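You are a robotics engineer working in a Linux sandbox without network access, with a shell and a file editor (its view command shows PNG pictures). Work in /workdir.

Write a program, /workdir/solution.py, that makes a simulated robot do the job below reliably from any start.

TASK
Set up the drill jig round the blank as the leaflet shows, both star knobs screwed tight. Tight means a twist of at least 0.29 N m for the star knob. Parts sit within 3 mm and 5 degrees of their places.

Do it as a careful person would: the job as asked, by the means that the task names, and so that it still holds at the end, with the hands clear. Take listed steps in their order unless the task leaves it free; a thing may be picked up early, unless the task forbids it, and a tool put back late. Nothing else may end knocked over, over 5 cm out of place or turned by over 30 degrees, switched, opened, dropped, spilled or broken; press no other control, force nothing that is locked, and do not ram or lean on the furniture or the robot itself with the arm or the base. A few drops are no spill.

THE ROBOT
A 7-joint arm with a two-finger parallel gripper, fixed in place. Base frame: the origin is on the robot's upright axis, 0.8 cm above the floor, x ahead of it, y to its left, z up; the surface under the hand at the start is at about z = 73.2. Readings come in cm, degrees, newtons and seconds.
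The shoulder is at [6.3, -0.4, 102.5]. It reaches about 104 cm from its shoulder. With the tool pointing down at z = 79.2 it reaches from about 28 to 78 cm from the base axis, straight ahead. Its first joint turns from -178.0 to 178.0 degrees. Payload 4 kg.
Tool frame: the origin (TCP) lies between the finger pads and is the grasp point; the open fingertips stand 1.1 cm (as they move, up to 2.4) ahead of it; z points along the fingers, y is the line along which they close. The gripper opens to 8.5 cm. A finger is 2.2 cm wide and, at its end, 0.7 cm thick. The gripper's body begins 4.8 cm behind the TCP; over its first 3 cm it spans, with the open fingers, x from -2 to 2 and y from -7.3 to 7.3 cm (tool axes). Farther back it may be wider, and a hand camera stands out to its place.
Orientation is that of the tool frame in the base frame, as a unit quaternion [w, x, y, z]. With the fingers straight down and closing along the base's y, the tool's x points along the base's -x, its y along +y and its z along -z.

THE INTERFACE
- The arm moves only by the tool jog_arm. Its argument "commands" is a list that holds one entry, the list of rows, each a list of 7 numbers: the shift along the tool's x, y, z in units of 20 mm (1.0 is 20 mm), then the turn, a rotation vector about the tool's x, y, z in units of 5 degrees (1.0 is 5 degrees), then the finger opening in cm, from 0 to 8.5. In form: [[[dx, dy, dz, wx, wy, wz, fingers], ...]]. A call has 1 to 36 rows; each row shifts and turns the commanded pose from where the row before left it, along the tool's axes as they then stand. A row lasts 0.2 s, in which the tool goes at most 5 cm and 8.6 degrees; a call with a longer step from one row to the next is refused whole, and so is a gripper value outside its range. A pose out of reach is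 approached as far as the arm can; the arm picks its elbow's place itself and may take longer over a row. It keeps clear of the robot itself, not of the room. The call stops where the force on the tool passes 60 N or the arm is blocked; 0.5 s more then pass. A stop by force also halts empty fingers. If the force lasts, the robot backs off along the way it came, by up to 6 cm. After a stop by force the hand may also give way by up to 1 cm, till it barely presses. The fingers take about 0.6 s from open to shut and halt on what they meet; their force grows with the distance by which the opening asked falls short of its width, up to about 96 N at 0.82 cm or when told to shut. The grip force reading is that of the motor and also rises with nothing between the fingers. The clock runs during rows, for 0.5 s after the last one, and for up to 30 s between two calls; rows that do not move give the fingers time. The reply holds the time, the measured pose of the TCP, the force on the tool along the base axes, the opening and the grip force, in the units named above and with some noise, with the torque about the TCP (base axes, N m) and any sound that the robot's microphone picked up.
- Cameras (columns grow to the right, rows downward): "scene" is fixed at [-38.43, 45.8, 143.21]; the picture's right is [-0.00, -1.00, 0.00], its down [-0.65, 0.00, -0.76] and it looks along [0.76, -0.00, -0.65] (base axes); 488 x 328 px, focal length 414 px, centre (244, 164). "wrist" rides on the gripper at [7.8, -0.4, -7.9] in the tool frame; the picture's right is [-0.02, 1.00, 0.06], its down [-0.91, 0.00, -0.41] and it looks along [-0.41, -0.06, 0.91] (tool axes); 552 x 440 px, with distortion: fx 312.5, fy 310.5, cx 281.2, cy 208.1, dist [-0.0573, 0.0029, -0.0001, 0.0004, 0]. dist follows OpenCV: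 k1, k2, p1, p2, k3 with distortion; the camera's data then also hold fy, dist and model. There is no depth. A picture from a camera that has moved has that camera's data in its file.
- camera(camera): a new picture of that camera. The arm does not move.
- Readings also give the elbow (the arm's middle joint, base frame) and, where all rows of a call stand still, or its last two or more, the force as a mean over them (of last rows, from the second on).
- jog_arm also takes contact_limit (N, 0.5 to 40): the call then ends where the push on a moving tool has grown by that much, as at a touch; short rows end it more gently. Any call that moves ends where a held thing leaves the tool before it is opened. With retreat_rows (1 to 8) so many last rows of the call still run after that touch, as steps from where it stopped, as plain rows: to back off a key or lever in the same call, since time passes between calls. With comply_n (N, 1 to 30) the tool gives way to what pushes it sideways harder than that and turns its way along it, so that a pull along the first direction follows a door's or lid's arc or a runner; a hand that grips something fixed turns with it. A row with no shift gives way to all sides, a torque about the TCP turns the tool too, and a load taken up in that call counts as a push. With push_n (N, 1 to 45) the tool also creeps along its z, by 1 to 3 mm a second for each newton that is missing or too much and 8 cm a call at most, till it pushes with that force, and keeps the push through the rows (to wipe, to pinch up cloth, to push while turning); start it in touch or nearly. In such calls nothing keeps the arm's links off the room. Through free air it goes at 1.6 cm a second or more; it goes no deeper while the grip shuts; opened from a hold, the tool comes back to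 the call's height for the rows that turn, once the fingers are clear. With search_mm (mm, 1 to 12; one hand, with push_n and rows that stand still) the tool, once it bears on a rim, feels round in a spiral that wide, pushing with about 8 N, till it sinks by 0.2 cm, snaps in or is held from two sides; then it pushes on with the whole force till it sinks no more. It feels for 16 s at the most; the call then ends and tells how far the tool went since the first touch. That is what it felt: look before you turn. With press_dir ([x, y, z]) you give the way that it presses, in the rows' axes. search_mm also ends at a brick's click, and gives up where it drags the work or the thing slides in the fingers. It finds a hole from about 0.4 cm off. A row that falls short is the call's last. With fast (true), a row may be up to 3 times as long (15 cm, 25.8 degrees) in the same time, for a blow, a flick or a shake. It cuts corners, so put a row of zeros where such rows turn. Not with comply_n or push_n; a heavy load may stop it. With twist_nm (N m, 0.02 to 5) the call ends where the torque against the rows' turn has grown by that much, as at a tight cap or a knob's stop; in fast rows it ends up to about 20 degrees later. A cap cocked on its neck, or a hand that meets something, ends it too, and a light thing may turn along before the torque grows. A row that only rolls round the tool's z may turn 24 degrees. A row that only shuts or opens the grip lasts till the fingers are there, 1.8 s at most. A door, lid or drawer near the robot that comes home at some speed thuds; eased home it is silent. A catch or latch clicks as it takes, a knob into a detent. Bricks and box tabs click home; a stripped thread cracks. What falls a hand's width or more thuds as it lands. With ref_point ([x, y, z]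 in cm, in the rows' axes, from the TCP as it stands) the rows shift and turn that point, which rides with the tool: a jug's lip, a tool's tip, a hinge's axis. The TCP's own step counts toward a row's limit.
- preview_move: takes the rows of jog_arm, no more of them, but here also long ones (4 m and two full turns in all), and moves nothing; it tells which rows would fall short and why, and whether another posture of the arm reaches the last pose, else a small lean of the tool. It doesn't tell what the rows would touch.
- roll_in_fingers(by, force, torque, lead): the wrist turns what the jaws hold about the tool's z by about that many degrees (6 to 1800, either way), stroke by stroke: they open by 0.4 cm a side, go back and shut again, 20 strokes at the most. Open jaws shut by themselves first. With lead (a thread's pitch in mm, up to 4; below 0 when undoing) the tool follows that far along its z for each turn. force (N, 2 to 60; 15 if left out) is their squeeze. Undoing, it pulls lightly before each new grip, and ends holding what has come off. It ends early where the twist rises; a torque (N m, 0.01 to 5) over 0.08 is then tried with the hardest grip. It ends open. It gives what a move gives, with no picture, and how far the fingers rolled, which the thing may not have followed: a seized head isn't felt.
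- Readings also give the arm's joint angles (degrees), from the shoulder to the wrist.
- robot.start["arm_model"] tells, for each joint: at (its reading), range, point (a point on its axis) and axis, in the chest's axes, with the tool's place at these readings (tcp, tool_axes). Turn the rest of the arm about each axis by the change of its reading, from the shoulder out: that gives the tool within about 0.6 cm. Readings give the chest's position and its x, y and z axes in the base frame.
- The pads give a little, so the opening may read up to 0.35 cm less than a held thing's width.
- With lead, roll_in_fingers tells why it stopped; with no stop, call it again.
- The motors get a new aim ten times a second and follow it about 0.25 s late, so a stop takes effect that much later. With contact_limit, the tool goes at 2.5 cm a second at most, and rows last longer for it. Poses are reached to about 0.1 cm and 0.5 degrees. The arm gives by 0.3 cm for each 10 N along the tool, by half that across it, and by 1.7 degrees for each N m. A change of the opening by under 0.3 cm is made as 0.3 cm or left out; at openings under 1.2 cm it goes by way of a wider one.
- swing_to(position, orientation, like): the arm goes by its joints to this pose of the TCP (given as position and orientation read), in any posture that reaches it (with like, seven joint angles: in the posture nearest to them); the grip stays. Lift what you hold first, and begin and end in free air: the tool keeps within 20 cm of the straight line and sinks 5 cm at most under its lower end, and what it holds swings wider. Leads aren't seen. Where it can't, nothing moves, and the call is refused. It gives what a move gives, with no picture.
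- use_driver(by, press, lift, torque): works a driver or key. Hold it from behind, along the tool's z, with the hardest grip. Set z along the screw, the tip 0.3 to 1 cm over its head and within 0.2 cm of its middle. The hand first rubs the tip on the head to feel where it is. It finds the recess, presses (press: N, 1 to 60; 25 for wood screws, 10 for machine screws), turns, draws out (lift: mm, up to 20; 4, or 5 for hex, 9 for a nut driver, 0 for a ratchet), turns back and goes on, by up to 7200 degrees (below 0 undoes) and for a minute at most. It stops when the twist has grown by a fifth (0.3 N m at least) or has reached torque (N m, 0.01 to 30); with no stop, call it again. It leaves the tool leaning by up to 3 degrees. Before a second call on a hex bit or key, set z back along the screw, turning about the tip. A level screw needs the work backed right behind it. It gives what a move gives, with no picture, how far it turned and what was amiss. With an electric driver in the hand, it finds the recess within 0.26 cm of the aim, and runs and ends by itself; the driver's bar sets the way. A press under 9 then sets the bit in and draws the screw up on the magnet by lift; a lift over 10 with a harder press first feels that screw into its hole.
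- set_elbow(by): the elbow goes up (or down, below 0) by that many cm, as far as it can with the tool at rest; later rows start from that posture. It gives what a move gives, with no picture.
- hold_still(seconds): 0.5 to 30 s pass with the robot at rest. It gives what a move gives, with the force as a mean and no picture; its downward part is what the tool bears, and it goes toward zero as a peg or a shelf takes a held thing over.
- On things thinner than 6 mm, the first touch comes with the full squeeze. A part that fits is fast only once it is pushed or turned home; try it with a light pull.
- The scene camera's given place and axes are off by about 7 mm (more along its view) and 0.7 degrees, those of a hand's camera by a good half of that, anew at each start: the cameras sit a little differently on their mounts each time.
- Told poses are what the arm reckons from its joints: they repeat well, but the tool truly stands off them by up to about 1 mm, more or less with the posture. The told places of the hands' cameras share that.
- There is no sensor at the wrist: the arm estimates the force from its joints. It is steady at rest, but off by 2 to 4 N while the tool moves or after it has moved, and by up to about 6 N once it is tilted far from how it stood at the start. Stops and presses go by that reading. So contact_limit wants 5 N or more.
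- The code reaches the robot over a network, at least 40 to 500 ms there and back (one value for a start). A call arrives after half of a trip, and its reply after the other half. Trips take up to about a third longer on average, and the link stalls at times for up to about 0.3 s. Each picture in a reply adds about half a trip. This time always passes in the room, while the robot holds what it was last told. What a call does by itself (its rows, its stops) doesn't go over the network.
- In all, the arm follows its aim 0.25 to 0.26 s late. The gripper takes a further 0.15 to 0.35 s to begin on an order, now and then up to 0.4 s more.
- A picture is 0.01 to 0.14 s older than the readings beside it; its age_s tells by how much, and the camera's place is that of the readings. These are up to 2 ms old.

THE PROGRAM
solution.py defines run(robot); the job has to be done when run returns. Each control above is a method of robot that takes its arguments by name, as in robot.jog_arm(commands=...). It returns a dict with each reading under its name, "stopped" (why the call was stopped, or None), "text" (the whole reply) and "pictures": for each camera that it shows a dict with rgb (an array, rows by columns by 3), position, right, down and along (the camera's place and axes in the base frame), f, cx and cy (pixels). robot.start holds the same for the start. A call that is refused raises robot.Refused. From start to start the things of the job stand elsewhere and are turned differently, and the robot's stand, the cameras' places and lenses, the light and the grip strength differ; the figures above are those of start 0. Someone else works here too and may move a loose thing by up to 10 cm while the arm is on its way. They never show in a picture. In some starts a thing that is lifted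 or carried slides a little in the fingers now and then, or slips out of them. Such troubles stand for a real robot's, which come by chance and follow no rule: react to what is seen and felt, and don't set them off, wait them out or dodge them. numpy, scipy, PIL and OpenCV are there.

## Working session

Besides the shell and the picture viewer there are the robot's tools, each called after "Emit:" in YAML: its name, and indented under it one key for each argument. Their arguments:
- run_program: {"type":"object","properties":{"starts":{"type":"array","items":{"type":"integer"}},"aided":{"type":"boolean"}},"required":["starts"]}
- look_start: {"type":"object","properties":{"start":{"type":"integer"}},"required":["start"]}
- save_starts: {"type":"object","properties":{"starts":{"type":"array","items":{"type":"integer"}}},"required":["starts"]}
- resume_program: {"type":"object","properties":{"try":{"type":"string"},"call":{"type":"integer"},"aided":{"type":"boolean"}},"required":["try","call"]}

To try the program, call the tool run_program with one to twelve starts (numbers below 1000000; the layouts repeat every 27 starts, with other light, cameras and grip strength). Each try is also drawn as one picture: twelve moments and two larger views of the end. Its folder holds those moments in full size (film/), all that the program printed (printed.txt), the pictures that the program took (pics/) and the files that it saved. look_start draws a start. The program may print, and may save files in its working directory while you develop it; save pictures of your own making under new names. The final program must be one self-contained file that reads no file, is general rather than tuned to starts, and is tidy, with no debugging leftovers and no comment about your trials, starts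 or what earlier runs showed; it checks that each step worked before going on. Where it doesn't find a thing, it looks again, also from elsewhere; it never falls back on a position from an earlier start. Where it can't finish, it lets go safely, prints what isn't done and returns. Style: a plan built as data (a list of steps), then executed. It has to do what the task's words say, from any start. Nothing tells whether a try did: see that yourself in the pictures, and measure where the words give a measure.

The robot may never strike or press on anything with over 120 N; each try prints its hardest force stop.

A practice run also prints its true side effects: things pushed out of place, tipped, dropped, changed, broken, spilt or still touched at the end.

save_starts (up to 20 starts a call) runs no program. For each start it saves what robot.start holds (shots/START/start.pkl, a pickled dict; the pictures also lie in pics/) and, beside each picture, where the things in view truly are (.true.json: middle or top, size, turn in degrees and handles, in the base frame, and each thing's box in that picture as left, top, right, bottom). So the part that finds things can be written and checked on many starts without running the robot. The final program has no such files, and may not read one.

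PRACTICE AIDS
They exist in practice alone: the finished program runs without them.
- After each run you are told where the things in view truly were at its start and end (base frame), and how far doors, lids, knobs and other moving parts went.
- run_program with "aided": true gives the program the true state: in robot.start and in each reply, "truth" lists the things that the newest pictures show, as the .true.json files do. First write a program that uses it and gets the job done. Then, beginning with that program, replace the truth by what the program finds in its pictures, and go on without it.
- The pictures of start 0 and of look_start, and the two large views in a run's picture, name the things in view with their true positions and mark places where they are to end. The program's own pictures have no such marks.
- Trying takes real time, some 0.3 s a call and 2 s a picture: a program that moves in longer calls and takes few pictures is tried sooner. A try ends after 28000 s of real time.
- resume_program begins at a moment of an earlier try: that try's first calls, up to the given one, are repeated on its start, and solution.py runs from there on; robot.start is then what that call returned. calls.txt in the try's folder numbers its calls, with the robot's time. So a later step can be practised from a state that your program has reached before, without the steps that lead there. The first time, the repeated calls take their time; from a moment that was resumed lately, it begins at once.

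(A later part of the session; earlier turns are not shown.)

View /tmp/x.png

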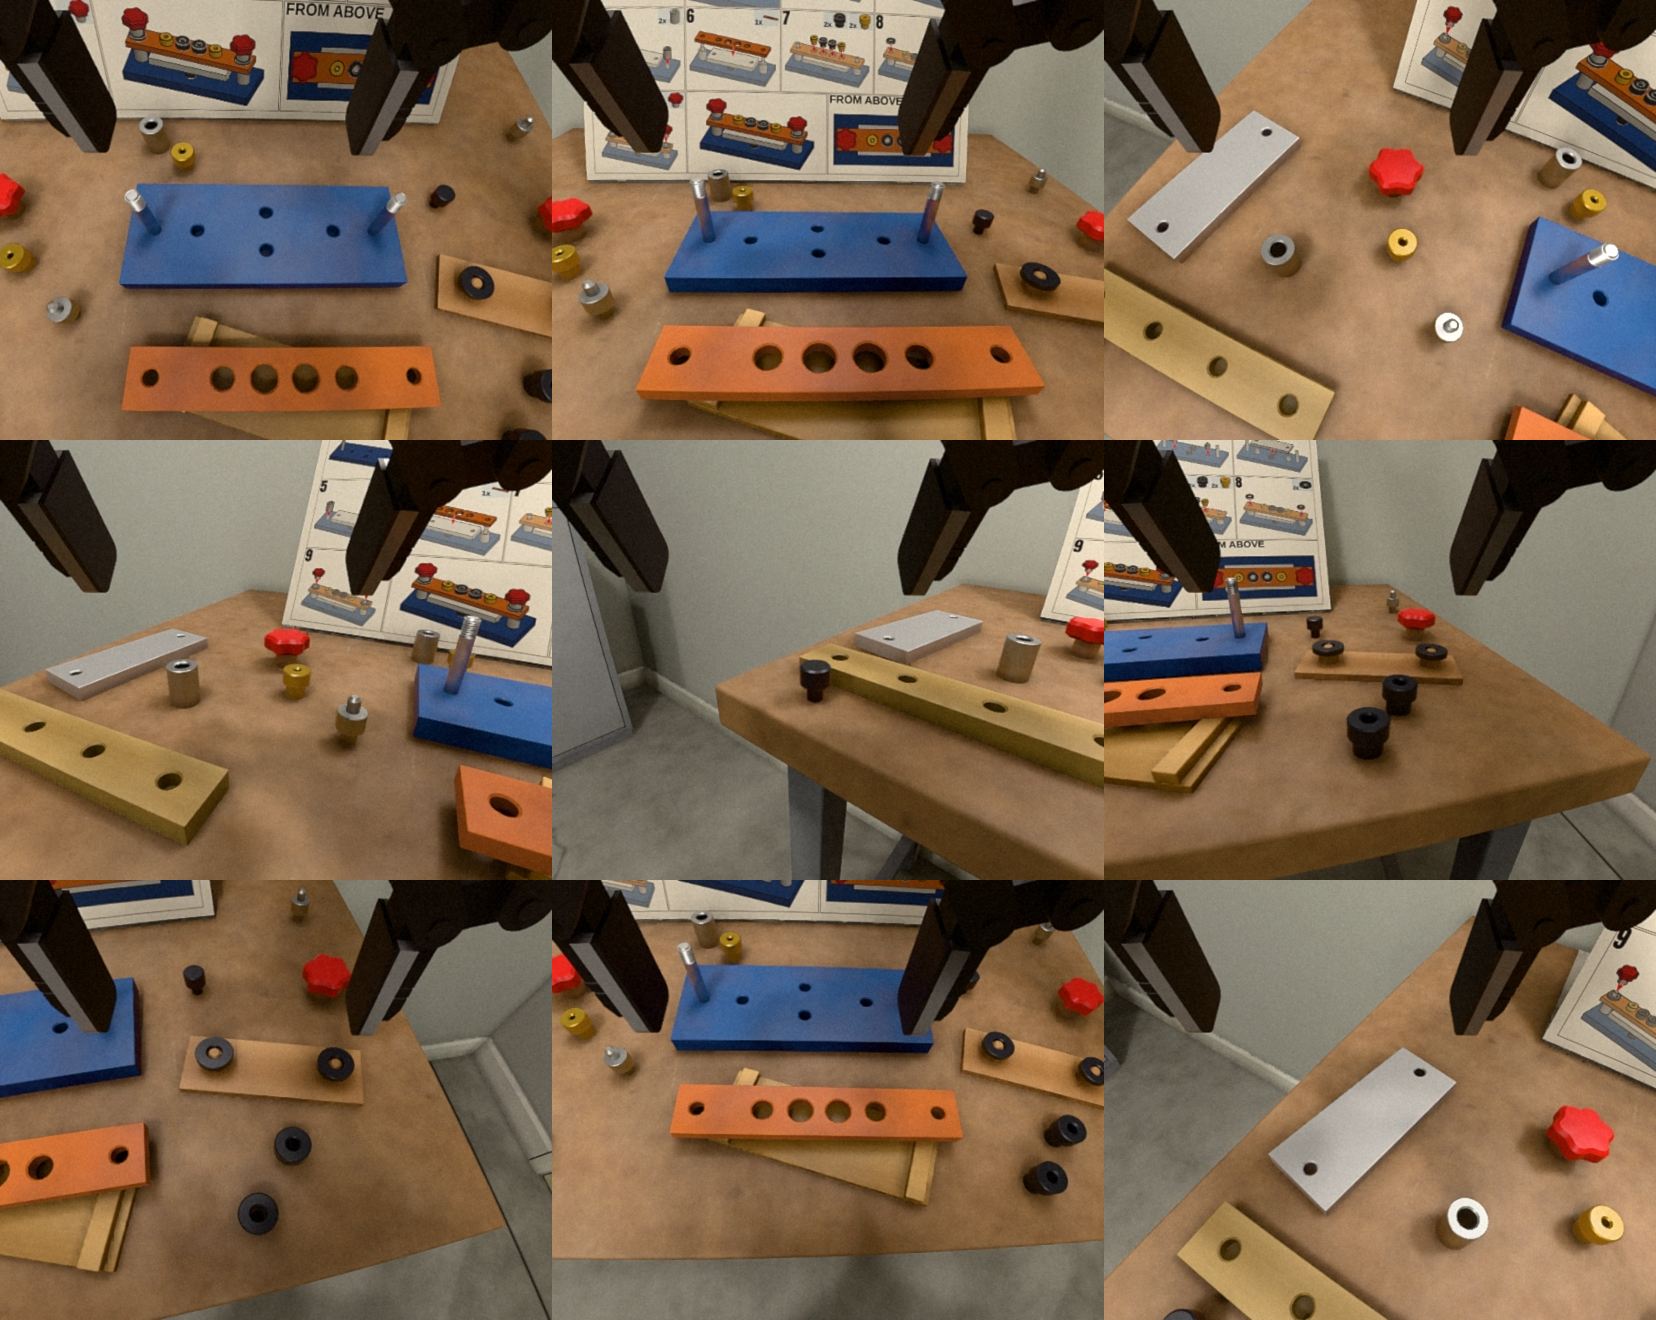

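```bash
cd /workdir && cat > dev/leafstat.py <<'E'
import pickle,json,numpy as np,cv2
from scipy.optimize import least_squares
np.set_printoptions(precision=2,suppress=True,linewidth=200)
L=pickle.load(open('runs/004_start0/log.pkl','rb'))
a=np.array([30.67,77.71,73.2]); b=np.array([62.85,49.57,73.2]); e=(b-a)/np.linalg.norm(b-a); up=np.array([10.5,12.02,26.25]); up/=np.linalg.norm(up); o=(a+b)/2
def proj(p,X):
    R=np.array([p['right'],p['down'],p['along']]); c=(X-p['position'])@R.T; x=c[...,0]/c[...,2]; y=c[...,1]/c[...,2]
    d=p.get('dist',np.zeros(5)); r=x*x+y*y; k=1+d[0]*r+d[1]*r*r
    return np.stack([x*k*p['f']+p['cx'],y*k*p.get('fy',p['f'])+p['cy']],-1)
p=L[0][1]['pictures']['wrist']; K=6
U,V=np.meshgrid(np.arange(-22,22,1/K),np.arange(32,-1,-1/K))
m=proj(p,o+U[...,None]*e+V[...,None]*up).astype(np.float32)
T=cv2.remap(cv2.cvtColor(p['rgb'],cv2.COLOR_RGB2GRAY),m[...,0],m[...,1],cv2.INTER_LINEAR)
sift=cv2.AffineFeature_create(cv2.SIFT_create()); k1,d1=sift.detectAndCompute(T,None)
out={}
im=np.full((600,900,3),255,np.uint8)
for i in range(27):
    s=pickle.load(open(f'shots/{i}/start.pkl','rb'))['pictures']['scene']
    t=json.load(open(f'shots/{i}/pics/000_scene.true.json'))['things']; z0=t[0]['foot_top_z'][0]
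    k2,d2=cv2.SIFT_create().detectAndCompute(cv2.cvtColor(s['rgb'],cv2.COLOR_RGB2GRAY),None)
    ms=[m for m in cv2.BFMatcher().match(d2,d1) if m.distance<250]
    A=np.float32([k1[m.trainIdx].pt for m in ms]);B=np.float32([k2[m.queryIdx].pt for m in ms])
    H,inl=cv2.findHomography(A,B,cv2.RANSAC,2); A=A[inl[:,0]>0];B=B[inl[:,0]>0]
    u=A[:,0]/K-22; v=32-A[:,1]/K
    def f(x):
        n=np.array([np.cos(x[2]),np.sin(x[2]),0]); ee=np.array([n[1],-n[0],0]); uu=n*np.sin(x[3])+[0,0,np.cos(x[3])]
        return (proj(s,np.array([x[0],x[1],z0])+x[4]*(u[:,None]*ee+v[:,None]*uu))-B).ravel()
    x=least_squares(f,[50,50,.8,.5,1]).x; n=np.array([np.cos(x[2]),np.sin(x[2])]); ee=np.array([n[1],-n[0]])
    loc=lambda c:np.array([(np.array(c[:2])-x[:2])@ee,(np.array(c[:2])-x[:2])@n])
    print(i,len(A),x[:2],np.degrees(x[2:4]),'%.3f'%x[4],'base',loc(t[0]['centre']),'%.0f'%((t[0]['yaw']-np.degrees(x[2]))%180-90),'robot',loc([6,0]))
    out[i]=x
    for th in t:
        c=loc(th['centre']); col={'ji':(255,0,0),'bu':(0,128,255),'al':(0,200,0),'st':(0,0,255)}.get(th['name'][:2],(0,0,0))
        cv2.circle(im,(int(450+c[0]*10),int(200-c[1]*10)),4,col,-1)
cv2.line(im,(240,200),(660,200),(0,0,0),2)
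for g in range(-40,41,10): cv2.line(im,(450+g*10,0),(450+g*10,600),(200,200,200)); cv2.line(im,(0,200+g*10),(900,200+g*10),(200,200,200))
cv2.imwrite('/tmp/x.png',im); pickle.dump(out,open('dev/leaf.pkl','wb'))
E
python3 dev/leafstat.py
```

```text
0 87 [44.77 62.53] [48.66 30.77] 0.988 base [ 4.44 -8.78] 0 robot [ 12.19 -72.55]
1 135 [49.72 48.69] [45.56 30.21] 1.015 base [ 0.1  -9.27] 10 robot [  2.88 -65.38]
2 124 [37.25 58.71] [52.28 30.97] 1.043 base [ 0.05 -5.54] -9 robot [ 11.2  -65.56]
3 82 [38.99 60.29] [49.28 30.74] 1.020 base [  2.07 -11.13] 19 robot [ 14.33 -67.22]
4 110 [65.33 23.85] [13.36 30.57] 0.926 base [-0.87 -9.07] -2 robot [  9.5  -63.23]
5 71 [45.98 54.56] [45.68 30.68] 0.935 base [-0.59 -6.81] 9 robot [  9.52 -66.97]
6 82 [40.  52.6] [51.56 30.84] 1.000 base [ 4.09 -9.65] 10 robot [  6.07 -62.34]
7 117 [60.94 45.26] [29.33 30.18] 1.058 base [ 2.21 -9.66] -11 robot [ 12.54 -70.07]
8 44 [52.93 49.18] [42.61 30.68] 0.913 base [ 1.27 -9.08] 9 robot [  4.42 -67.83]
9 93 [35.83 62.01] [59.33 29.94] 0.946 base [  0.55 -12.36] -8 robot [  5.97 -68.55]
10 48 [54.94 39.62] [38.91 30.52] 0.961 base [ 1.36 -4.23] 2 robot [  0.09 -62.97]
11 137 [71.07 18.46] [-12.14  29.58] 1.018 base [  1.12 -11.08] 10 robot [ 31.73 -59.73]
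12 66 [48.44 51.23] [48.6  29.37] 0.993 base [ -0.7  -16.66] 9 robot [  2.05 -66.5 ]
13 70 [68.1 18.2] [12.61 30.47] 1.005 base [-0.4  -9.13] 4 robot [  4.2  -64.58]
14 87 [41.54 67.87] [53.87 30.06] 1.046 base [-1.46 -6.72] -8 robot [ 11.31 -75.77]
15 69 [36.08 61.69] [54.55 30.59] 0.944 base [-1.69 -9.66] -1 robot [ 11.27 -67.7 ]
16 66 [44.82 64.13] [45.6 29.7] 0.949 base [ 0.91 -8.24] 6 robot [ 17.14 -72.98]
17 78 [38.63 60.09] [56.51 29.63] 0.933 base [ -2.29 -12.53] 1 robot [  5.94 -68.12]
18 108 [52.34 49.84] [36.77 30.56] 0.950 base [  0.75 -11.6 ] -9 robot [ 12.19 -66.96]
19 96 [46.72 52.39] [44.69 30.42] 0.954 base [ 1.3  -9.48] 0 robot [  8.6  -65.79]
20 78 [41.73 59.45] [44.99 30.17] 0.965 base [ -2.46 -11.72] -16 robot [ 16.79 -67.3 ]
21 46 [57.56 48.28] [40.14 31.06] 0.945 base [ 2.2  -9.92] -8 robot [  3.66 -70.54]
22 150 [49.98 60.03] [44.43 30.43] 1.046 base [ 4.51 -8.59] -13 robot [ 12.09 -73.43]
23 167 [51.34 53.15] [38.25 30.97] 1.020 base [-1.47 -9.21] -2 robot [ 13.66 -68.51]
24 124 [68.65 37.91] [15.21 30.07] 0.925 base [  2.1  -12.12] 5 robot [ 20.14 -70.4 ]
25 114 [58.74 46.14] [40.56 30.46] 1.006 base [-3.27 -9.11] 0 robot [  0.75 -70.07]
26 43 [66.39 42.07] [32.52 30.42] 0.927 base [  5.39 -13.62] 20 robot [  3.01 -73.54]
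```

View /tmp/x.png

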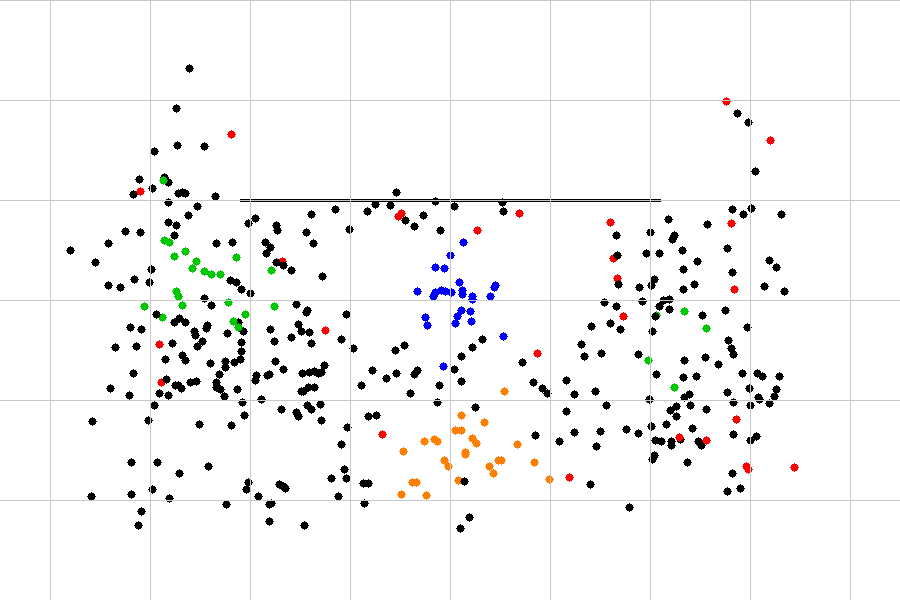

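```bash
cd /workdir && cat > dev/basic.py <<'E'
import numpy as np, cv2, pickle, time
from scipy.spatial.transform import Rotation as Rot
np.set_printoptions(precision=3,suppress=True,linewidth=200)
def q2R(q): return Rot.from_quat([q[1],q[2],q[3],q[0]]).as_matrix()
def Rz(a): return Rot.from_euler('z',a,degrees=True).as_matrix()
def Ry(a): return Rot.from_euler('y',a,degrees=True).as_matrix()
def wrap(a): return (a+180)%360-180
def toolR(az,tilt=0): return Rz(az)@Ry(-tilt)@np.diag([1.,-1,-1])
def bearing(p): return np.degrees(np.arctan2(p[1],p[0]-6))
class Arm:
    def __init__(s,robot):
        s.r=robot; s.up(robot.start); s.grip=8.5; s.log=[]; s.cmd=s.p.copy(); s.cmdR=s.R.copy()
        w=robot.start['pictures'].get('wrist')
        if w is not None:
            s.cp=s.R.T@(w['position']-s.p); s.cR=s.R.T@np.array([w['right'],w['down'],w['along']]).T
    def up(s,o):
        s.o=o; s.p=np.array(o['position'],float); s.R=q2R(o['orientation']); return o
    def sync(s): s.cmd=s.p.copy(); s.cmdR=s.R.copy()
    def ang(s):
        R=s.cmdR; return np.degrees(np.arctan2(R[1,0],R[0,0])),np.degrees(np.arcsin(R[2,0]))
    def go(s,p,az=None,tilt=None,step=4.5,still=0,quiet=False,**k):
        p=np.array(p,float); a0,t0=s.ang(); az=a0 if az is None else az; tilt=t0 if tilt is None else tilt
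        a0=bearing(s.cmd)+wrap(a0-bearing(s.cmd)); az=bearing(p)+wrap(az-bearing(p))
        n=max(1,int(np.ceil(max(np.linalg.norm(p-s.cmd)/step,np.hypot(az-a0,tilt-t0)/8))))
        rows=[]; P,R=s.cmd,s.cmdR
        for i in range(1,n+1):
            f=i/n; P2=s.cmd+(p-s.cmd)*f; R2=toolR(a0+(az-a0)*f,t0+(tilt-t0)*f)
            rows.append([float(v) for v in [*(R.T@(P2-P)/2),*(Rot.from_matrix(R.T@R2).as_rotvec(degrees=True)/5),s.grip]]); P,R=P2,R2
        rows+=[[0,0,0,0,0,0,s.grip]]*still
        s.cmd,s.cmdR=P,R
        for i in range(0,len(rows),36):
            o=s.up(s.r.jog_arm(commands=[rows[i:i+36]],**k))
            if o['stopped']: s.sync(); break
        if not quiet or o['stopped']: print('go',p,'err',s.p-p,Rot.from_matrix(R.T@s.R).as_rotvec(degrees=True),o['stopped'],'F',o['wrist_force'],'op',o['opening'],'t',o['t'],[round(v) for v in o['joint angles']])
        return o
    def hand(s,g,n=1):
        s.grip=g; o=s.up(s.r.jog_arm(commands=[[[0,0,0,0,0,0,g]]*n])); print('hand',g,o['opening'],o['grasp_force'],o['wrist_force'],s.p); return o
    def snap(s,tag='',cam='wrist'):
        o=s.r.camera(camera=cam); s.log.append((tag,o,s.o)); return o
    def aim(s,target,dist,az,tilt):
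        R=toolR(az,tilt); c=np.array(target)-dist*(R@s.cR[:,2]); return c-R@s.cp,az,tilt
    def save(s): pickle.dump(s.log,open('log.pkl','wb'))
E
cat dev/basic.py > solution.py
python3 - >> solution.py <<'E'
import pickle,json,numpy as np
o=pickle.load(open('/workdir/dev/leaf.pkl','rb'))
print('HEAD=',{tuple(json.load(open(f'/workdir/shots/{i}/pics/000_scene.true.json'))['things'][0]['centre'][:2]):round(float(np.degrees(x[2])),1) for i,x in o.items()})
E
cat >> solution.py <<'E'
def run(robot):
    T0=time.time()
    a=Arm(robot); b=robot.start['truth'][0]; H=HEAD[tuple(b['centre'][:2])]; z0=b['foot_top_z'][0]
    a.log.append(('start',robot.start,robot.start))
    B=np.array([*b['centre'][:2],z0]); n=Rz(H)@[1,0,0]; e=Rz(H)@[0,1,0]; rad=bearing(B)
    a.go(*a.aim(B,38,rad,20),still=2); o=a.snap('high'); print(o.keys())
    for az,tilt,d in ((0,24,23),(-110,0,25),(-50,0,24),(50,0,24),(110,0,25)):
        a.go(*a.aim(B+[0,0,1.6]-2*Rz(rad+az)[:,0],d,rad+az,tilt),still=2); a.snap('cal')
    for u,v,t in ((9,1,30),(27,1,32),(27,-17,24),(9,-17,24),(-9,-17,24),(-27,-17,24),(-27,1,32),(-9,1,30)):
        R=toolR(H,t); a.go(B+u*e+v*n+[0,0,31]-R@a.cp,H,t,still=2); a.snap('survey')
    for g in (5,2.5,0):
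        a.hand(g); a.snap('finger')
    a.save(); print('real',time.time()-T0)
    for d in ([.03,0,0],[.03,0,0],[.03,0,0],[-.03,0,0],[-.03,0,0],[-.1,0,0],[0,.05,0],[0,.05,0],[0,-.05,0],[0,-.05,0],[0,0,-1],[0,0,-1],[0,0,1],[0,0,0]):
        a.go(a.cmd+d)
E
```

```text
(no output)
```

Emit:
run_program:
  starts: [0,1,2,3,5,10,11,14,15,16,22,26]
  aided: true

```text
start 0: the program ran to its end; ended at 56 s after 48 calls; force stops 0; side effects: none; picture: runs/005_start0/film.png
truly, at the start (base frame, cm): jig base middle [42.3, 53.0, 76.7], turned -41.0 degrees; locating pin middle [69.6, 44.5, 74.8], turned -61.0 degrees; rest button middle [5.5, 62.1, 74.3], turned 57.0 degrees; locating pin middle [27.7, 57.7, 74.8], turned -15.0 degrees; rest button middle [56.0, 45.5, 74.3], turned -102.0 degrees; aluminium blank middle [15.4, 72.7, 73.8], turned 39.0 degrees; bush plate middle [36.2, 44.5, 74.9], turned 138.0 degrees; gold drill bush middle [26.8, 63.6, 74.3], turned -7.0 degrees; black drill bush middle [44.7, 30.4, 74.3], turned 65.0 degrees; black drill bush middle [49.2, 31.2, 74.3], turned 178.0 degrees; gold drill bush middle [41.7, 63.1, 74.3], turned 85.0 degrees; spacer middle [41.2, 66.6, 74.7], turned -61.0 degrees; thick washer middle [51.3, 39.3, 75.0], turned 126.0 degrees; spacer middle [19.1, 64.9, 74.7], turned -161.0 degrees; thick washer middle [55.8, 32.2, 75.0], turned -77.0 degrees; star knob middle [28.1, 69.0, 74.7], turned -165.0 degrees
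truly, at the end (base frame, cm): jig base middle [42.3, 53.0, 76.7], turned -41.0 degrees; locating pin middle [69.6, 44.5, 74.8], turned -61.0 degrees; rest button middle [5.5, 62.1, 74.3], turned 57.0 degrees; locating pin middle [27.7, 57.7, 74.8], turned -15.0 degrees; rest button middle [56.0, 45.5, 74.3], turned -102.0 degrees; aluminium blank middle [15.4, 72.7, 73.8], turned 39.0 degrees; bush plate middle [36.2, 44.5, 74.9], turned 138.0 degrees; gold drill bush middle [26.8, 63.6, 74.3], turned -7.0 degrees; black drill bush middle [44.7, 30.4, 74.3], turned 65.0 degrees; black drill bush middle [49.2, 31.2, 74.3], turned 178.0 degrees; gold drill bush middle [41.7, 63.1, 74.3], turned 85.0 degrees; spacer middle [41.2, 66.6, 74.7], turned -61.0 degrees; thick washer middle [51.3, 39.3, 75.0], turned 126.0 degrees; spacer middle [19.1, 64.9, 74.7], turned -161.0 degrees; thick washer middle [55.8, 32.2, 75.0], turned -77.0 degrees; star knob middle [28.1, 69.0, 74.7], turned -165.0 degrees
93] None F [0.8, -2.3, 0.5] op 8.53 t 35.9 [1, 18, -18, 113, -14, 30, 42]
go [61.937 33.868 93.436] err [-0.047 -0.018 -0.016] [ 0.07   0.017 -0.089] None F [0.9, -1.6, -0.3] op 8.53 t 38.0 [17, 35, -13, 89, -10, 27, 30]
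go [48.168 45.467 93.527] err [0.032 0.003 0.013] [-0.005  0.296  0.135] None F [0.2, -2.1, -0.8] op 8.53 t 40.1 [47, 30, 1, 96, -4, 24, 5]
hand 5 4.99 0.0 [0.3, -2.1, -0.7] [48.21 45.47 93.53]
hand 2.5 2.52 0.0 [0.3, -2.3, -0.8] [48.21 45.47 93.53]
hand 0 0.0 70.3 [0.3, -2.2, -0.6] [48.21 45.47 93.53]
real 50.25153708457947
go [48.198 45.467 93.527] err [0.012 0.003 0.003] [-0.106  0.251  0.108] None F [0.3, -2.2, -0.6] op 0.0 t 45.7 [47, 30, 1, 96, -4, 24, 5]
go [48.228 45.467 93.527] err [-0.018  0.003  0.003] [-0.106  0.251  0.108] None F [0.4, -2.1, -0.8] op 0.0 t 46.5 [47, 30, 1, 96, -4, 24, 5]
go [48.258 45.467 93.527] err [-0.048  0.003  0.003] [-0.106  0.251  0.108] None F [0.2, -2.1, -0.6] op 0.0 t 47.2 [47, 30, 1, 96, -4, 24, 5]
go [48.228 45.467 93.527] err [-0.018  0.003  0.003] [-0.106  0.251  0.108] None F [0.3, -2.2, -0.7] op 0.0 t 48.0 [47, 30, 1, 96, -4, 24, 5]
go [48.198 45.467 93.527] err [0.012 0.003 0.003] [-0.106  0.251  0.108] None F [0.3, -2.1, -0.6] op 0.0 t 48.8 [47, 30, 1, 96, -4, 24, 5]
go [48.098 45.467 93.527] err [0.012 0.023 0.013] [-0.106  0.251  0.108] None F [0.8, -3.0, 0.7] op 0.0 t 49.6 [47, 30, 1, 96, -4, 24, 5]
go [48.098 45.517 93.527] err [ 0.022 -0.027  0.023] [-0.106  0.251  0.108] None F [0.7, -3.0, 0.8] op 0.0 t 50.4 [47, 30, 1, 96, -4, 24, 5]
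go [48.098 45.567 93.527] err [0.022 0.013 0.023] [-0.06  0.15  0.12] None F [0.3, -3.0, 0.7] op 0.0 t 51.2 [47, 30, 1, 96, -4, 24, 5]
go [48.098 45.517 93.527] err [ 0.002 -0.047 -0.007] [-0.06  0.15  0.12] None F [1.4, -3.2, 0.5] op 0.0 t 52.0 [47, 30, 1, 96, -4, 23, 5]
go [48.098 45.467 93.527] err [0.012 0.013 0.013] [-0.005  0.296  0.135] None F [1.3, -3.2, 0.3] op 0.0 t 52.7 [47, 30, 1, 96, -4, 24, 5]
go [48.098 45.467 92.527] err [-0.018 -0.037 -0.077] [-0.06  0.15  0.12] None F [1.4, -2.4, 1.2] op 0.0 t 53.5 [47, 31, 1, 97, -4, 22, 5]
go [48.098 45.467 91.527] err [ 0.002  0.013 -0.067] [-0.033  0.138  0.019] None F [0.9, -2.5, 0.3] op 0.0 t 54.3 [47, 32, 1, 98, -4, 20, 5]
go [48.098 45.467 92.527] err [-0.028 -0.027 -0.047] [-0.06  0.15  0.12] None F [-0.1, -1.9, -0.7] op 0.0 t 55.1 [47, 31, 1, 97, -4, 22, 5]
go [48.098 45.467 92.527] err [-0.018 -0.017 -0.057] [-0.06  0.15  0.12] None F [0.0, -1.9, -0.4] op 0.0 t 55.9 [47, 31, 1, 97, -4, 22, 5]

start 1: the program ran to its end; ended at 59 s after 48 calls; force stops 0; side effects: none; picture: runs/005_start1/film.png
truly, at the start (base frame, cm): jig base middle [43.3, 42.0, 78.8], turned -34.0 degrees; locating pin middle [19.6, 55.8, 76.7], turned -147.0 degrees; rest button middle [8.2, 48.9, 76.2], turned 41.0 degrees; locating pin middle [38.8, 57.4, 76.7], turned 134.0 degrees; rest button middle [43.5, 32.0, 76.2], turned -40.0 degrees; aluminium blank middle [58.7, 24.3, 75.6], turned -38.0 degrees; bush plate middle [36.6, 30.4, 76.6], turned -41.0 degrees; gold drill bush middle [67.2, 18.8, 76.2], turned -5.0 degrees; black drill bush middle [53.4, 15.8, 76.2], turned -45.0 degrees; black drill bush middle [28.6, 56.9, 76.2], turned 87.0 degrees; gold drill bush middle [25.8, 53.8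, 76.2], turned 45.0 degrees; spacer middle [22.5, 63.8, 76.5], turned 45.0 degrees; thick washer middle [34.5, 61.0, 76.6], turned -44.0 degrees; spacer middle [22.1, 59.2, 76.5], turned -154.0 degrees; thick washer middle [28.0, 66.8, 76.6], turned 126.0 degrees; star knob middle [59.6, 35.8, 76.6], turned 139.0 degrees
truly, at the end (base frame, cm): jig base middle [43.3, 42.0, 78.8], turned -34.0 degrees; locating pin middle [19.6, 55.8, 76.7], turned -147.0 degrees; rest button middle [8.2, 48.9, 76.2], turned 41.0 degrees; locating pin middle [38.8, 57.4, 76.7], turned 134.0 degrees; rest button middle [43.5, 32.0, 76.2], turned -40.0 degrees; aluminium blank middle [58.7, 24.3, 75.6], turned -38.0 degrees; bush plate middle [36.6, 30.4, 76.6], turned -41.0 degrees; gold drill bush middle [67.2, 18.8, 76.2], turned -5.0 degrees; black drill bush middle [53.4, 15.8, 76.2], turned -45.0 degrees; black drill bush middle [28.6, 56.9, 76.2], turned 87.0 degrees; gold drill bush middle [25.8, 53.8, 76.2], turned 45.0 degrees; spacer middle [22.5, 63.8, 76.5], turned 45.0 degrees; thick washer middle [34.5, 61.0, 76.6], turned -44.0 degrees; spacer middle [22.1, 59.2, 76.5], turned -154.0 degrees; thick washer middle [28.0, 66.8, 76.6], turned 126.0 degrees; star knob middle [59.6, 35.8, 76.6], turned 139.0 degrees
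op 8.53 t 38.6 [4, 12, 7, 119, -33, 38, 73]
go [61.164 21.942 94.45 ] err [ 0.006 -0.032  0.07 ] [-0.062 -0.047 -0.079] None F [-1.0, 0.5, -0.1] op 8.53 t 40.9 [14, 28, 2, 99, -36, 30, 61]
go [48.025 34.252 94.555] err [-0.005 -0.012 -0.015] [0.11  0.232 0.043] None F [0.2, 1.7, 1.2] op 8.53 t 43.1 [45, 21, 11, 110, -26, 21, 32]
hand 5 5.0 0.0 [0.2, 1.7, 1.3] [48.04 34.23 94.54]
hand 2.5 2.52 0.0 [0.2, 1.6, 1.1] [48.04 34.23 94.54]
hand 0 0.0 26.7 [0.1, 1.7, 1.2] [48.04 34.23 94.54]
real 51.15176200866699
go [48.055 34.252 94.555] err [-0.015 -0.022 -0.015] [0.153 0.13  0.054] None F [0.1, 1.6, 1.1] op 0.0 t 48.3 [45, 21, 11, 110, -26, 21, 32]
go [48.085 34.252 94.555] err [-0.045 -0.022 -0.015] [0.153 0.13  0.054] None F [0.1, 1.8, 1.1] op 0.0 t 49.1 [45, 21, 11, 110, -26, 21, 32]
go [48.115 34.252 94.555] err [ 0.035 -0.032 -0.005] [0.153 0.13  0.054] None F [-0.3, 1.8, 0.8] op 0.0 t 50.0 [44, 21, 11, 110, -26, 21, 32]
go [48.085 34.252 94.555] err [ 0.055 -0.032 -0.005] [0.153 0.13  0.054] None F [-0.2, 1.8, 0.7] op 0.0 t 50.8 [44, 21, 11, 110, -26, 21, 32]
go [48.055 34.252 94.555] err [-0.015 -0.012 -0.015] [0.153 0.13  0.054] None F [-0.1, 1.4, 0.7] op 0.0 t 51.6 [45, 21, 11, 110, -26, 21, 32]
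go [47.955 34.252 94.555] err [-0.015  0.008 -0.015] [0.153 0.13  0.054] None F [-0.1, 1.3, 0.8] op 0.0 t 52.4 [45, 21, 11, 110, -26, 21, 32]
go [47.955 34.302 94.555] err [-0.005 -0.052 -0.005] [0.153 0.13  0.054] None F [-0.4, 1.2, 0.9] op 0.0 t 53.2 [45, 21, 11, 110, -26, 21, 32]
go [47.955 34.352 94.555] err [0.005 0.008 0.025] [0.11  0.232 0.043] None F [-0.5, 1.1, 1.0] op 0.0 t 54.0 [45, 21, 11, 110, -26, 21, 32]
go [47.955 34.302 94.555] err [-0.005 -0.072 -0.005] [0.153 0.13  0.054] None F [-0.7, 1.6, 0.8] op 0.0 t 54.9 [45, 21, 11, 110, -26, 21, 32]
go [47.955 34.252 94.555] err [-0.015 -0.002  0.015] [0.153 0.13  0.054] None F [-0.7, 1.4, 0.8] op 0.0 t 55.7 [45, 21, 11, 110, -26, 21, 32]
go [47.955 34.252 93.555] err [-0.015 -0.102 -0.005] [0.153 0.13  0.054] None F [-1.7, 1.3, 0.7] op 0.0 t 56.5 [44, 22, 10, 111, -27, 20, 33]
go [47.955 34.252 92.555] err [ 0.025 -0.022  0.055] [0.11  0.232 0.043] None F [-1.1, 0.6, 0.9] op 0.0 t 57.3 [42, 23, 8, 112, -28, 18, 34]
go [47.955 34.252 93.555] err [ 0.015 -0.072 -0.035] [-0.266 -0.069 -0.012] None F [-0.3, 1.3, 0.1] op 0.0 t 58.2 [44, 22, 10, 111, -26, 20, 32]
go [47.955 34.252 93.555] err [ 0.025 -0.062 -0.025] [-0.266 -0.069 -0.012] None F [-0.3, 1.1, -0.4] op 0.0 t 59.0 [44, 22, 10, 111, -26, 20, 32]

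start 2: the program ran to its end; ended at 61 s after 48 calls; force stops 0; side effects: none; picture: runs/005_start2/film.png
truly, at the start (base frame, cm): jig base middle [33.9, 54.3, 78.0], turned -47.0 degrees; locating pin middle [7.6, 76.2, 76.0], turned -172.0 degrees; rest button middle [41.8, 28.6, 75.4], turned -97.0 degrees; locating pin middle [16.1, 77.3, 76.0], turned -96.0 degrees; rest button middle [-4.0, 57.4, 75.4], turned 132.0 degrees; aluminium blank middle [46.5, 36.9, 74.9], turned 157.0 degrees; bush plate middle [21.4, 40.7, 75.9], turned 159.0 degrees; gold drill bush middle [14.7, 58.3, 75.4], turned -42.0 degrees; black drill bush middle [51.1, 43.9, 75.4], turned -33.0 degrees; black drill bush middle [11.5, 61.8, 75.4], turned -8.0 degrees; gold drill bush middle [20.1, 54.3, 75.4], turned -144.0 degrees; spacer middle [30.0, 45.7, 75.8], turned 52.0 degrees; thick washer middle [15.0, 65.8, 75.9], turned 136.0 degrees; spacer middle [35.0, 31.2, 75.8], turned 47.0 degrees; thick washer middle [9.4, 71.5, 75.9], turned -55.0 degrees; star knob middle [46.5, 23.8, 75.9], turned 35.0 degrees
truly, at the end (base frame, cm): jig base middle [33.9, 54.3, 78.0], turned -47.0 degrees; rest button middle [41.8, 28.6, 75.4], turned -97.0 degrees; aluminium blank middle [46.5, 36.9, 74.9], turned 157.0 degrees; bush plate middle [21.4, 40.7, 75.9], turned 159.0 degrees; gold drill bush middle [14.7, 58.3, 75.4], turned -42.0 degrees; black drill bush middle [51.1, 43.9, 75.4], turned -33.0 degrees; black drill bush middle [11.5, 61.8, 75.4], turned -8.0 degrees; gold drill bush middle [20.1, 54.3, 75.4], turned -144.0 degrees; spacer middle [30.0, 45.7, 75.8], turned 52.0 degrees; thick washer middle [15.0, 65.8, 75.9], turned 136.0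 degrees; spacer middle [35.0, 31.2, 75.8], turned 47.0 degrees; thick washer middle [9.4, 71.5, 75.9], turned -55.0 degrees; star knob middle [46.5, 23.8, 75.9], turned 35.0 degrees; star knob middle [6.9, 61.1, 75.9], turned -4.0 degrees; drill jig leaflet middle [44.7, 69.7, 88.6], turned -37.0 degrees; plate rest middle [22.3, 41.6, 74.8], turned -28.0 degrees
 [54.005 36.619 93.906] err [ 0.015 -0.009 -0.006] [ 0.122 -0.011 -0.155] None F [0.3, 0.1, 0.0] op 8.5 t 41.2 [14, 31, -26, 99, 8, 22, 13]
go [39.523 47.316 94.007] err [-0.063 -0.006  0.013] [ 0.126 -0.102  0.158] None F [0.0, 0.8, 0.0] op 8.5 t 43.5 [50, 26, -8, 103, 14, 22, -15]
hand 5 4.99 0.1 [-0.1, 0.7, 0.2] [39.46 47.3  93.99]
hand 2.5 2.54 0.2 [0.0, 0.8, 0.1] [39.46 47.3  93.99]
hand 0 0.0 37.5 [-0.1, 0.9, -0.1] [39.46 47.3  94.  ]
real 49.973243713378906
go [39.553 47.316 94.007] err [-0.003  0.004 -0.007] [ 0.126 -0.102  0.158] None F [-0.3, 0.5, 0.2] op 0.0 t 49.6 [50, 26, -8, 103, 14, 22, -15]
go [39.583 47.316 94.007] err [-0.033  0.004 -0.027] [ 0.126 -0.102  0.158] None F [-0.3, 0.6, 0.4] op 0.0 t 50.5 [50, 26, -8, 103, 14, 22, -15]
go [39.613 47.316 94.007] err [-0.063  0.004 -0.017] [ 0.126 -0.102  0.158] None F [-0.4, 0.4, 0.3] op 0.0 t 51.4 [50, 26, -8, 103, 14, 22, -15]
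go [39.583 47.316 94.007] err [-0.033  0.004 -0.017] [ 0.126 -0.102  0.158] None F [-0.4, 0.4, 0.4] op 0.0 t 52.2 [50, 26, -8, 103, 14, 22, -15]
go [39.553 47.316 94.007] err [-0.003  0.004 -0.017] [ 0.126 -0.102  0.158] None F [-0.4, 0.4, 0.2] op 0.0 t 53.1 [50, 26, -8, 103, 14, 22, -15]
go [39.453 47.316 94.007] err [-0.003 -0.026 -0.037] [ 0.126 -0.102  0.158] None F [-0.1, 0.7, -0.2] op 0.0 t 54.0 [50, 26, -8, 103, 14, 22, -15]
go [39.453 47.366 94.007] err [ 0.007 -0.076 -0.027] [ 0.126 -0.102  0.158] None F [0.2, 0.8, -0.5] op 0.0 t 54.9 [50, 26, -8, 103, 14, 22, -15]
go [39.453 47.416 94.007] err [-0.023  0.014 -0.007] [ 0.126 -0.102  0.158] None F [-0.4, 0.6, 0.7] op 0.0 t 55.8 [50, 26, -8, 103, 14, 22, -15]
go [39.453 47.366 94.007] err [-0.023  0.054 -0.027] [ 0.126 -0.102  0.158] None F [-0.3, 0.5, 0.6] op 0.0 t 56.6 [50, 26, -8, 103, 14, 22, -15]
go [39.453 47.316 94.007] err [ 0.007 -0.016 -0.027] [ 0.126 -0.102  0.158] None F [-0.5, 1.0, -0.1] op 0.0 t 57.5 [50, 26, -8, 103, 14, 22, -15]
go [39.453 47.316 93.007] err [-0.073  0.014 -0.057] [ 0.166 -0.089  0.01 ] None F [-0.2, 1.2, 1.0] op 0.0 t 58.4 [50, 27, -7, 104, 14, 20, -16]
go [39.453 47.316 92.007] err [-0.023 -0.046 -0.017] [ 0.126 -0.102  0.158] None F [-1.5, 2.7, 1.1] op 0.0 t 59.3 [51, 27, -6, 105, 14, 18, -16]
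go [39.453 47.316 93.007] err [-0.023 -0.046  0.013] [ 0.126 -0.102  0.158] None F [0.2, 0.5, 0.8] op 0.0 t 60.2 [50, 26, -7, 104, 14, 20, -16]
go [39.453 47.316 93.007] err [-0.043 -0.016  0.003] [ 0.126 -0.102  0.158] None F [-0.1, 0.5, 0.6] op 0.0 t 61.0 [50, 27, -7, 104, 14, 20, -16]

start 3: the program ran to its end; ended at 56 s after 48 calls; force stops 0; side effects: none; picture: runs/005_start3/film.png
truly, at the start (base frame, cm): jig base middle [33.3, 50.5, 77.5], turned -22.0 degrees; locating pin middle [5.7, 69.6, 75.6], turned 81.0 degrees; rest button middle [4.7, 51.6, 75.1], turned -20.0 degrees; locating pin middle [12.5, 59.3, 75.6], turned 26.0 degrees; rest button middle [4.4, 64.6, 75.1], turned 172.0 degrees; aluminium blank middle [16.7, 69.6, 74.6], turned -54.0 degrees; bush plate middle [25.1, 40.1, 75.7], turned -15.0 degrees; gold drill bush middle [29.5, 64.6, 75.1], turned -137.0 degrees; black drill bush middle [10.2, 62.1, 75.1], turned 76.0 degrees; black drill bush middle [34.0, 32.0, 75.1], turned 159.0 degrees; gold drill bush middle [16.4, 49.7, 75.1], turned 81.0 degrees; spacer middle [42.3, 55.9, 75.4], turned 66.0 degrees; thick washer middle [46.3, 32.8, 75.7], turned 110.0 degrees; spacer middle [18.0, 55.6, 75.4], turned -108.0 degrees; thick washer middle [51.0, 27.1, 75.7], turned -42.0 degrees; star knob middle [34.4, 62.4, 75.5], turned -19.0 degrees
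truly, at the end (base frame, cm): jig base middle [33.3, 50.5, 77.5], turned -22.0 degrees; locating pin middle [5.7, 69.6, 75.6], turned 81.0 degrees; rest button middle [4.7, 51.6, 75.1], turned -20.0 degrees; locating pin middle [12.5, 59.3, 75.6], turned 26.0 degrees; rest button middle [4.4, 64.6, 75.1], turned 172.0 degrees; aluminium blank middle [16.7, 69.6, 74.6], turned -54.0 degrees; bush plate middle [25.1, 40.1, 75.7], turned -15.0 degrees; gold drill bush middle [29.5, 64.6, 75.1], turned -137.0 degrees; black drill bush middle [10.2, 62.1, 75.1], turned 76.0 degrees; black drill bush middle [34.0, 32.0, 75.1], turned 159.0 degrees; gold drill bush middle [16.4, 49.7, 75.1], turned 81.0 degrees; spacer middle [42.3, 55.9, 75.4], turned 66.0 degrees; thick washer middle [46.3, 32.8, 75.7], turned 110.0 degrees; spacer middle [18.0, 55.6, 75.4], turned -108.0 degrees; thick washer middle [51.0, 27.1, 75.7], turned -42.0 degrees; star knob middle [34.4, 62.4, 75.5], turned -19.0 degrees
  0.113] None F [-0.7, 1.1, 0.1] op 8.52 t 37.0 [8, 6, -10, 128, -25, 28, 51]
go [52.416 32.325 93.922] err [ 0.014  0.015 -0.022] [-0.153  0.122 -0.086] None F [1.1, -0.3, 0.1] op 8.52 t 39.1 [23, 25, -9, 107, -20, 19, 37]
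go [38.519 43.771 94.009] err [-0.009 -0.021 -0.019] [0.147 0.18  0.137] None F [1.2, 0.4, -1.1] op 8.52 t 41.3 [64, 22, 13, 110, -8, 19, 2]
hand 5 4.99 0.0 [1.2, 0.4, -0.9] [38.52 43.74 93.99]
hand 2.5 2.52 0.1 [1.2, 0.4, -1.0] [38.52 43.74 93.99]
hand 0 0.0 43.0 [1.1, 0.4, -1.0] [38.52 43.74 93.99]
real 50.65000891685486
go [38.549 43.771 94.009] err [-0.029 -0.031 -0.019] [0.147 0.18  0.137] None F [1.2, 0.4, -1.0] op 0.0 t 46.3 [64, 22, 13, 110, -8, 19, 2]
go [38.579 43.771 94.009] err [-0.059 -0.031 -0.019] [0.147 0.18  0.137] None F [1.2, 0.4, -1.0] op 0.0 t 47.1 [64, 22, 13, 110, -8, 19, 2]
go [38.609 43.771 94.009] err [-0.039  0.089  0.031] [0.147 0.18  0.137] None F [1.0, 0.2, -1.0] op 0.0 t 47.9 [64, 22, 13, 110, -8, 19, 2]
go [38.579 43.771 94.009] err [-0.009  0.079  0.011] [0.147 0.18  0.137] None F [1.0, 0.2, -1.1] op 0.0 t 48.6 [64, 22, 13, 110, -8, 19, 2]
go [38.549 43.771 94.009] err [0.021 0.089 0.021] [0.147 0.18  0.137] None F [1.0, 0.3, -1.0] op 0.0 t 49.4 [64, 22, 13, 110, -8, 19, 2]
go [38.449 43.771 94.009] err [-0.049  0.019  0.001] [0.147 0.18  0.137] None F [0.9, 0.6, -0.8] op 0.0 t 50.2 [65, 22, 13, 110, -8, 19, 2]
go [38.449 43.821 94.009] err [-0.039 -0.021  0.001] [0.147 0.18  0.137] None F [1.0, 0.6, -0.7] op 0.0 t 51.0 [65, 22, 13, 110, -8, 19, 2]
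go [38.449 43.871 94.009] err [0.031 0.009 0.021] [0.147 0.18  0.137] None F [0.7, 0.2, -0.2] op 0.0 t 51.7 [65, 22, 13, 110, -8, 19, 2]
go [38.449 43.821 94.009] err [0.031 0.049 0.021] [0.147 0.18  0.137] None F [0.8, 0.1, -0.2] op 0.0 t 52.5 [65, 22, 13, 110, -8, 19, 2]
go [38.449 43.771 94.009] err [-0.019  0.029  0.021] [0.147 0.18  0.137] None F [0.8, 0.7, -0.3] op 0.0 t 53.3 [65, 22, 13, 110, -8, 19, 2]
go [38.449 43.771 93.009] err [ 0.011  0.029 -0.119] [0.092 0.033 0.123] None F [1.0, 0.3, -0.9] op 0.0 t 54.1 [64, 23, 12, 111, -8, 17, 3]
go [38.449 43.771 92.009] err [-0.019  0.049  0.031] [0.092 0.033 0.123] None F [2.5, 1.1, -0.8] op 0.0 t 54.9 [63, 24, 12, 112, -9, 15, 3]
go [38.449 43.771 93.009] err [-0.019 -0.071 -0.029] [0.092 0.033 0.123] None F [2.5, 0.5, -1.2] op 0.0 t 55.6 [64, 22, 12, 111, -8, 17, 3]
go [38.449 43.771 93.009] err [ 0.021  0.009 -0.039] [0.092 0.033 0.123] None F [2.3, 0.4, -1.0] op 0.0 t 56.4 [64, 23, 12, 111, -8, 17, 3]

start 5: the program ran to its end; ended at 71 s after 48 calls; force stops 0; side effects: none; picture: runs/005_start5/film.png
truly, at the start (base frame, cm): jig base middle [40.8, 50.1, 77.6], turned -35.0 degrees; locating pin middle [31.8, 64.9, 75.6], turned 142.0 degrees; rest button middle [18.6, 58.7, 75.1], turned 162.0 degrees; locating pin middle [22.3, 60.6, 75.6], turned 135.0 degrees; rest button middle [26.6, 54.9, 75.1], turned 71.0 degrees; aluminium blank middle [22.3, 69.8, 74.6], turned -29.0 degrees; bush plate middle [27.3, 39.1, 75.6], turned 140.0 degrees; gold drill bush middle [36.5, 82.2, 75.1], turned -18.0 degrees; black drill bush middle [18.5, 64.3, 75.1], turned -139.0 degrees; black drill bush middle [60.2, 37.9, 75.1], turned 77.0 degrees; gold drill bush middle [38.6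, 42.3, 75.1], turned 89.0 degrees; spacer middle [31.5, 47.6, 75.5], turned -35.0 degrees; thick washer middle [47.3, 35.6, 75.8], turned 145.0 degrees; spacer middle [45.7, 21.3, 75.5], turned -168.0 degrees; thick washer middle [54.7, 32.1, 75.8], turned -35.0 degrees; star knob middle [41.5, 37.5, 75.6], turned -49.0 degrees
truly, at the end (base frame, cm): jig base middle [40.8, 50.1, 77.6], turned -35.0 degrees; locating pin middle [31.8, 64.9, 75.6], turned 142.0 degrees; rest button middle [18.6, 58.7, 75.1], turned 162.0 degrees; locating pin middle [22.3, 60.6, 75.6], turned 135.0 degrees; rest button middle [26.6, 54.9, 75.1], turned 71.0 degrees; aluminium blank middle [22.3, 69.8, 74.6], turned -29.0 degrees; bush plate middle [27.3, 39.1, 75.6], turned 140.0 degrees; gold drill bush middle [36.5, 82.2, 75.1], turned -18.0 degrees; black drill bush middle [18.5, 64.3, 75.1], turned -139.0 degrees; black drill bush middle [60.2, 37.9, 75.1], turned 77.0 degrees; gold drill bush middle [38.6, 42.3, 75.1], turned 89.0 degrees; spacer middle [31.5, 47.6, 75.5], turned -35.0 degrees; thick washer middle [47.3, 35.6, 75.8], turned 145.0 degrees; spacer middle [45.7, 21.3, 75.5], turned -168.0 degrees; thick washer middle [54.7, 32.1, 75.8], turned -35.0 degrees; star knob middle [41.5, 37.5, 75.6], turned -49.0 degrees
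ne F [0.8, -0.3, 0.0] op 8.5 t 42.9 [-13, 12, -31, 121, -12, 27, 39]
go [58.364 30.307 94.044] err [-0.064 -0.087 -0.044] [ 0.029 -0.105  0.047] None F [0.9, -1.0, 0.6] op 8.5 t 45.8 [10, 30, -20, 99, -1, 22, 21]
go [45.216 42.606 94.151] err [-0.006 -0.076  0.009] [0.13  0.119 0.039] None F [0.9, -0.8, 0.7] op 8.5 t 48.9 [46, 25, -3, 104, 5, 21, -7]
hand 5 5.04 0.0 [0.8, -0.7, 0.8] [45.2  42.54 94.16]
hand 2.5 2.52 0.0 [0.8, -0.8, 0.7] [45.2  42.54 94.16]
hand 0 0.0 42.8 [0.8, -0.7, 0.8] [45.2  42.54 94.16]
real 52.50386929512024
go [45.246 42.606 94.151] err [-0.046 -0.066  0.009] [0.173 0.017 0.05 ] None F [0.8, -0.8, 0.8] op 0.0 t 56.7 [46, 25, -2, 104, 5, 21, -7]
go [45.276 42.606 94.151] err [-0.076 -0.066  0.009] [0.173 0.017 0.05 ] None F [0.8, -0.8, 0.8] op 0.0 t 57.8 [46, 25, -2, 104, 5, 21, -7]
go [45.306 42.606 94.151] err [ 0.004 -0.056  0.019] [0.173 0.017 0.05 ] None F [0.4, -0.6, 0.2] op 0.0 t 59.0 [46, 25, -3, 103, 5, 21, -6]
go [45.276 42.606 94.151] err [ 0.034 -0.066  0.009] [0.173 0.017 0.05 ] None F [0.4, -0.6, 0.1] op 0.0 t 60.0 [46, 25, -3, 103, 5, 21, -6]
go [45.246 42.606 94.151] err [-0.056 -0.066  0.009] [0.173 0.017 0.05 ] None F [0.3, -0.7, 0.8] op 0.0 t 61.0 [46, 25, -2, 104, 5, 21, -7]
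go [45.146 42.606 94.151] err [-0.036 -0.066  0.009] [0.173 0.017 0.05 ] None F [1.0, -0.4, -0.1] op 0.0 t 62.1 [46, 25, -2, 104, 5, 21, -7]
go [45.146 42.656 94.151] err [-0.036 -0.106  0.019] [0.173 0.017 0.05 ] None F [1.0, -0.4, -0.1] op 0.0 t 63.2 [46, 25, -2, 104, 5, 21, -7]
go [45.146 42.706 94.151] err [-0.036 -0.046  0.019] [0.173 0.017 0.05 ] None F [0.1, -0.1, -0.1] op 0.0 t 64.3 [46, 25, -2, 104, 6, 21, -7]
go [45.146 42.656 94.151] err [-0.056 -0.096 -0.001] [0.173 0.017 0.05 ] None F [0.3, -0.7, 0.8] op 0.0 t 65.3 [46, 25, -2, 104, 5, 21, -7]
go [45.146 42.606 94.151] err [-0.056 -0.046  0.009] [0.173 0.017 0.05 ] None F [0.3, -0.6, 0.8] op 0.0 t 66.4 [46, 25, -2, 104, 5, 21, -7]
go [45.146 42.606 93.151] err [-0.016 -0.076  0.019] [0.13  0.119 0.039] None F [1.0, -0.7, 0.0] op 0.0 t 67.5 [46, 26, -2, 104, 6, 20, -7]
go [45.146 42.606 92.151] err [-0.006 -0.056  0.029] [0.173 0.017 0.05 ] None F [0.6, -0.8, 1.7] op 0.0 t 68.6 [46, 27, -2, 105, 6, 18, -7]
go [45.146 42.606 93.151] err [-0.036 -0.066  0.039] [0.13  0.119 0.039] None F [0.7, -0.7, 0.1] op 0.0 t 69.6 [46, 26, -2, 104, 6, 20, -7]
go [45.146 42.606 93.151] err [-0.036 -0.056 -0.011] [0.173 0.017 0.05 ] None F [0.7, -0.6, 0.0] op 0.0 t 70.7 [46, 26, -2, 104, 6, 20, -7]

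start 10: the program ran to its end; ended at 68 s after 48 calls; force stops 0; side effects: none; picture: runs/005_start10/film.png
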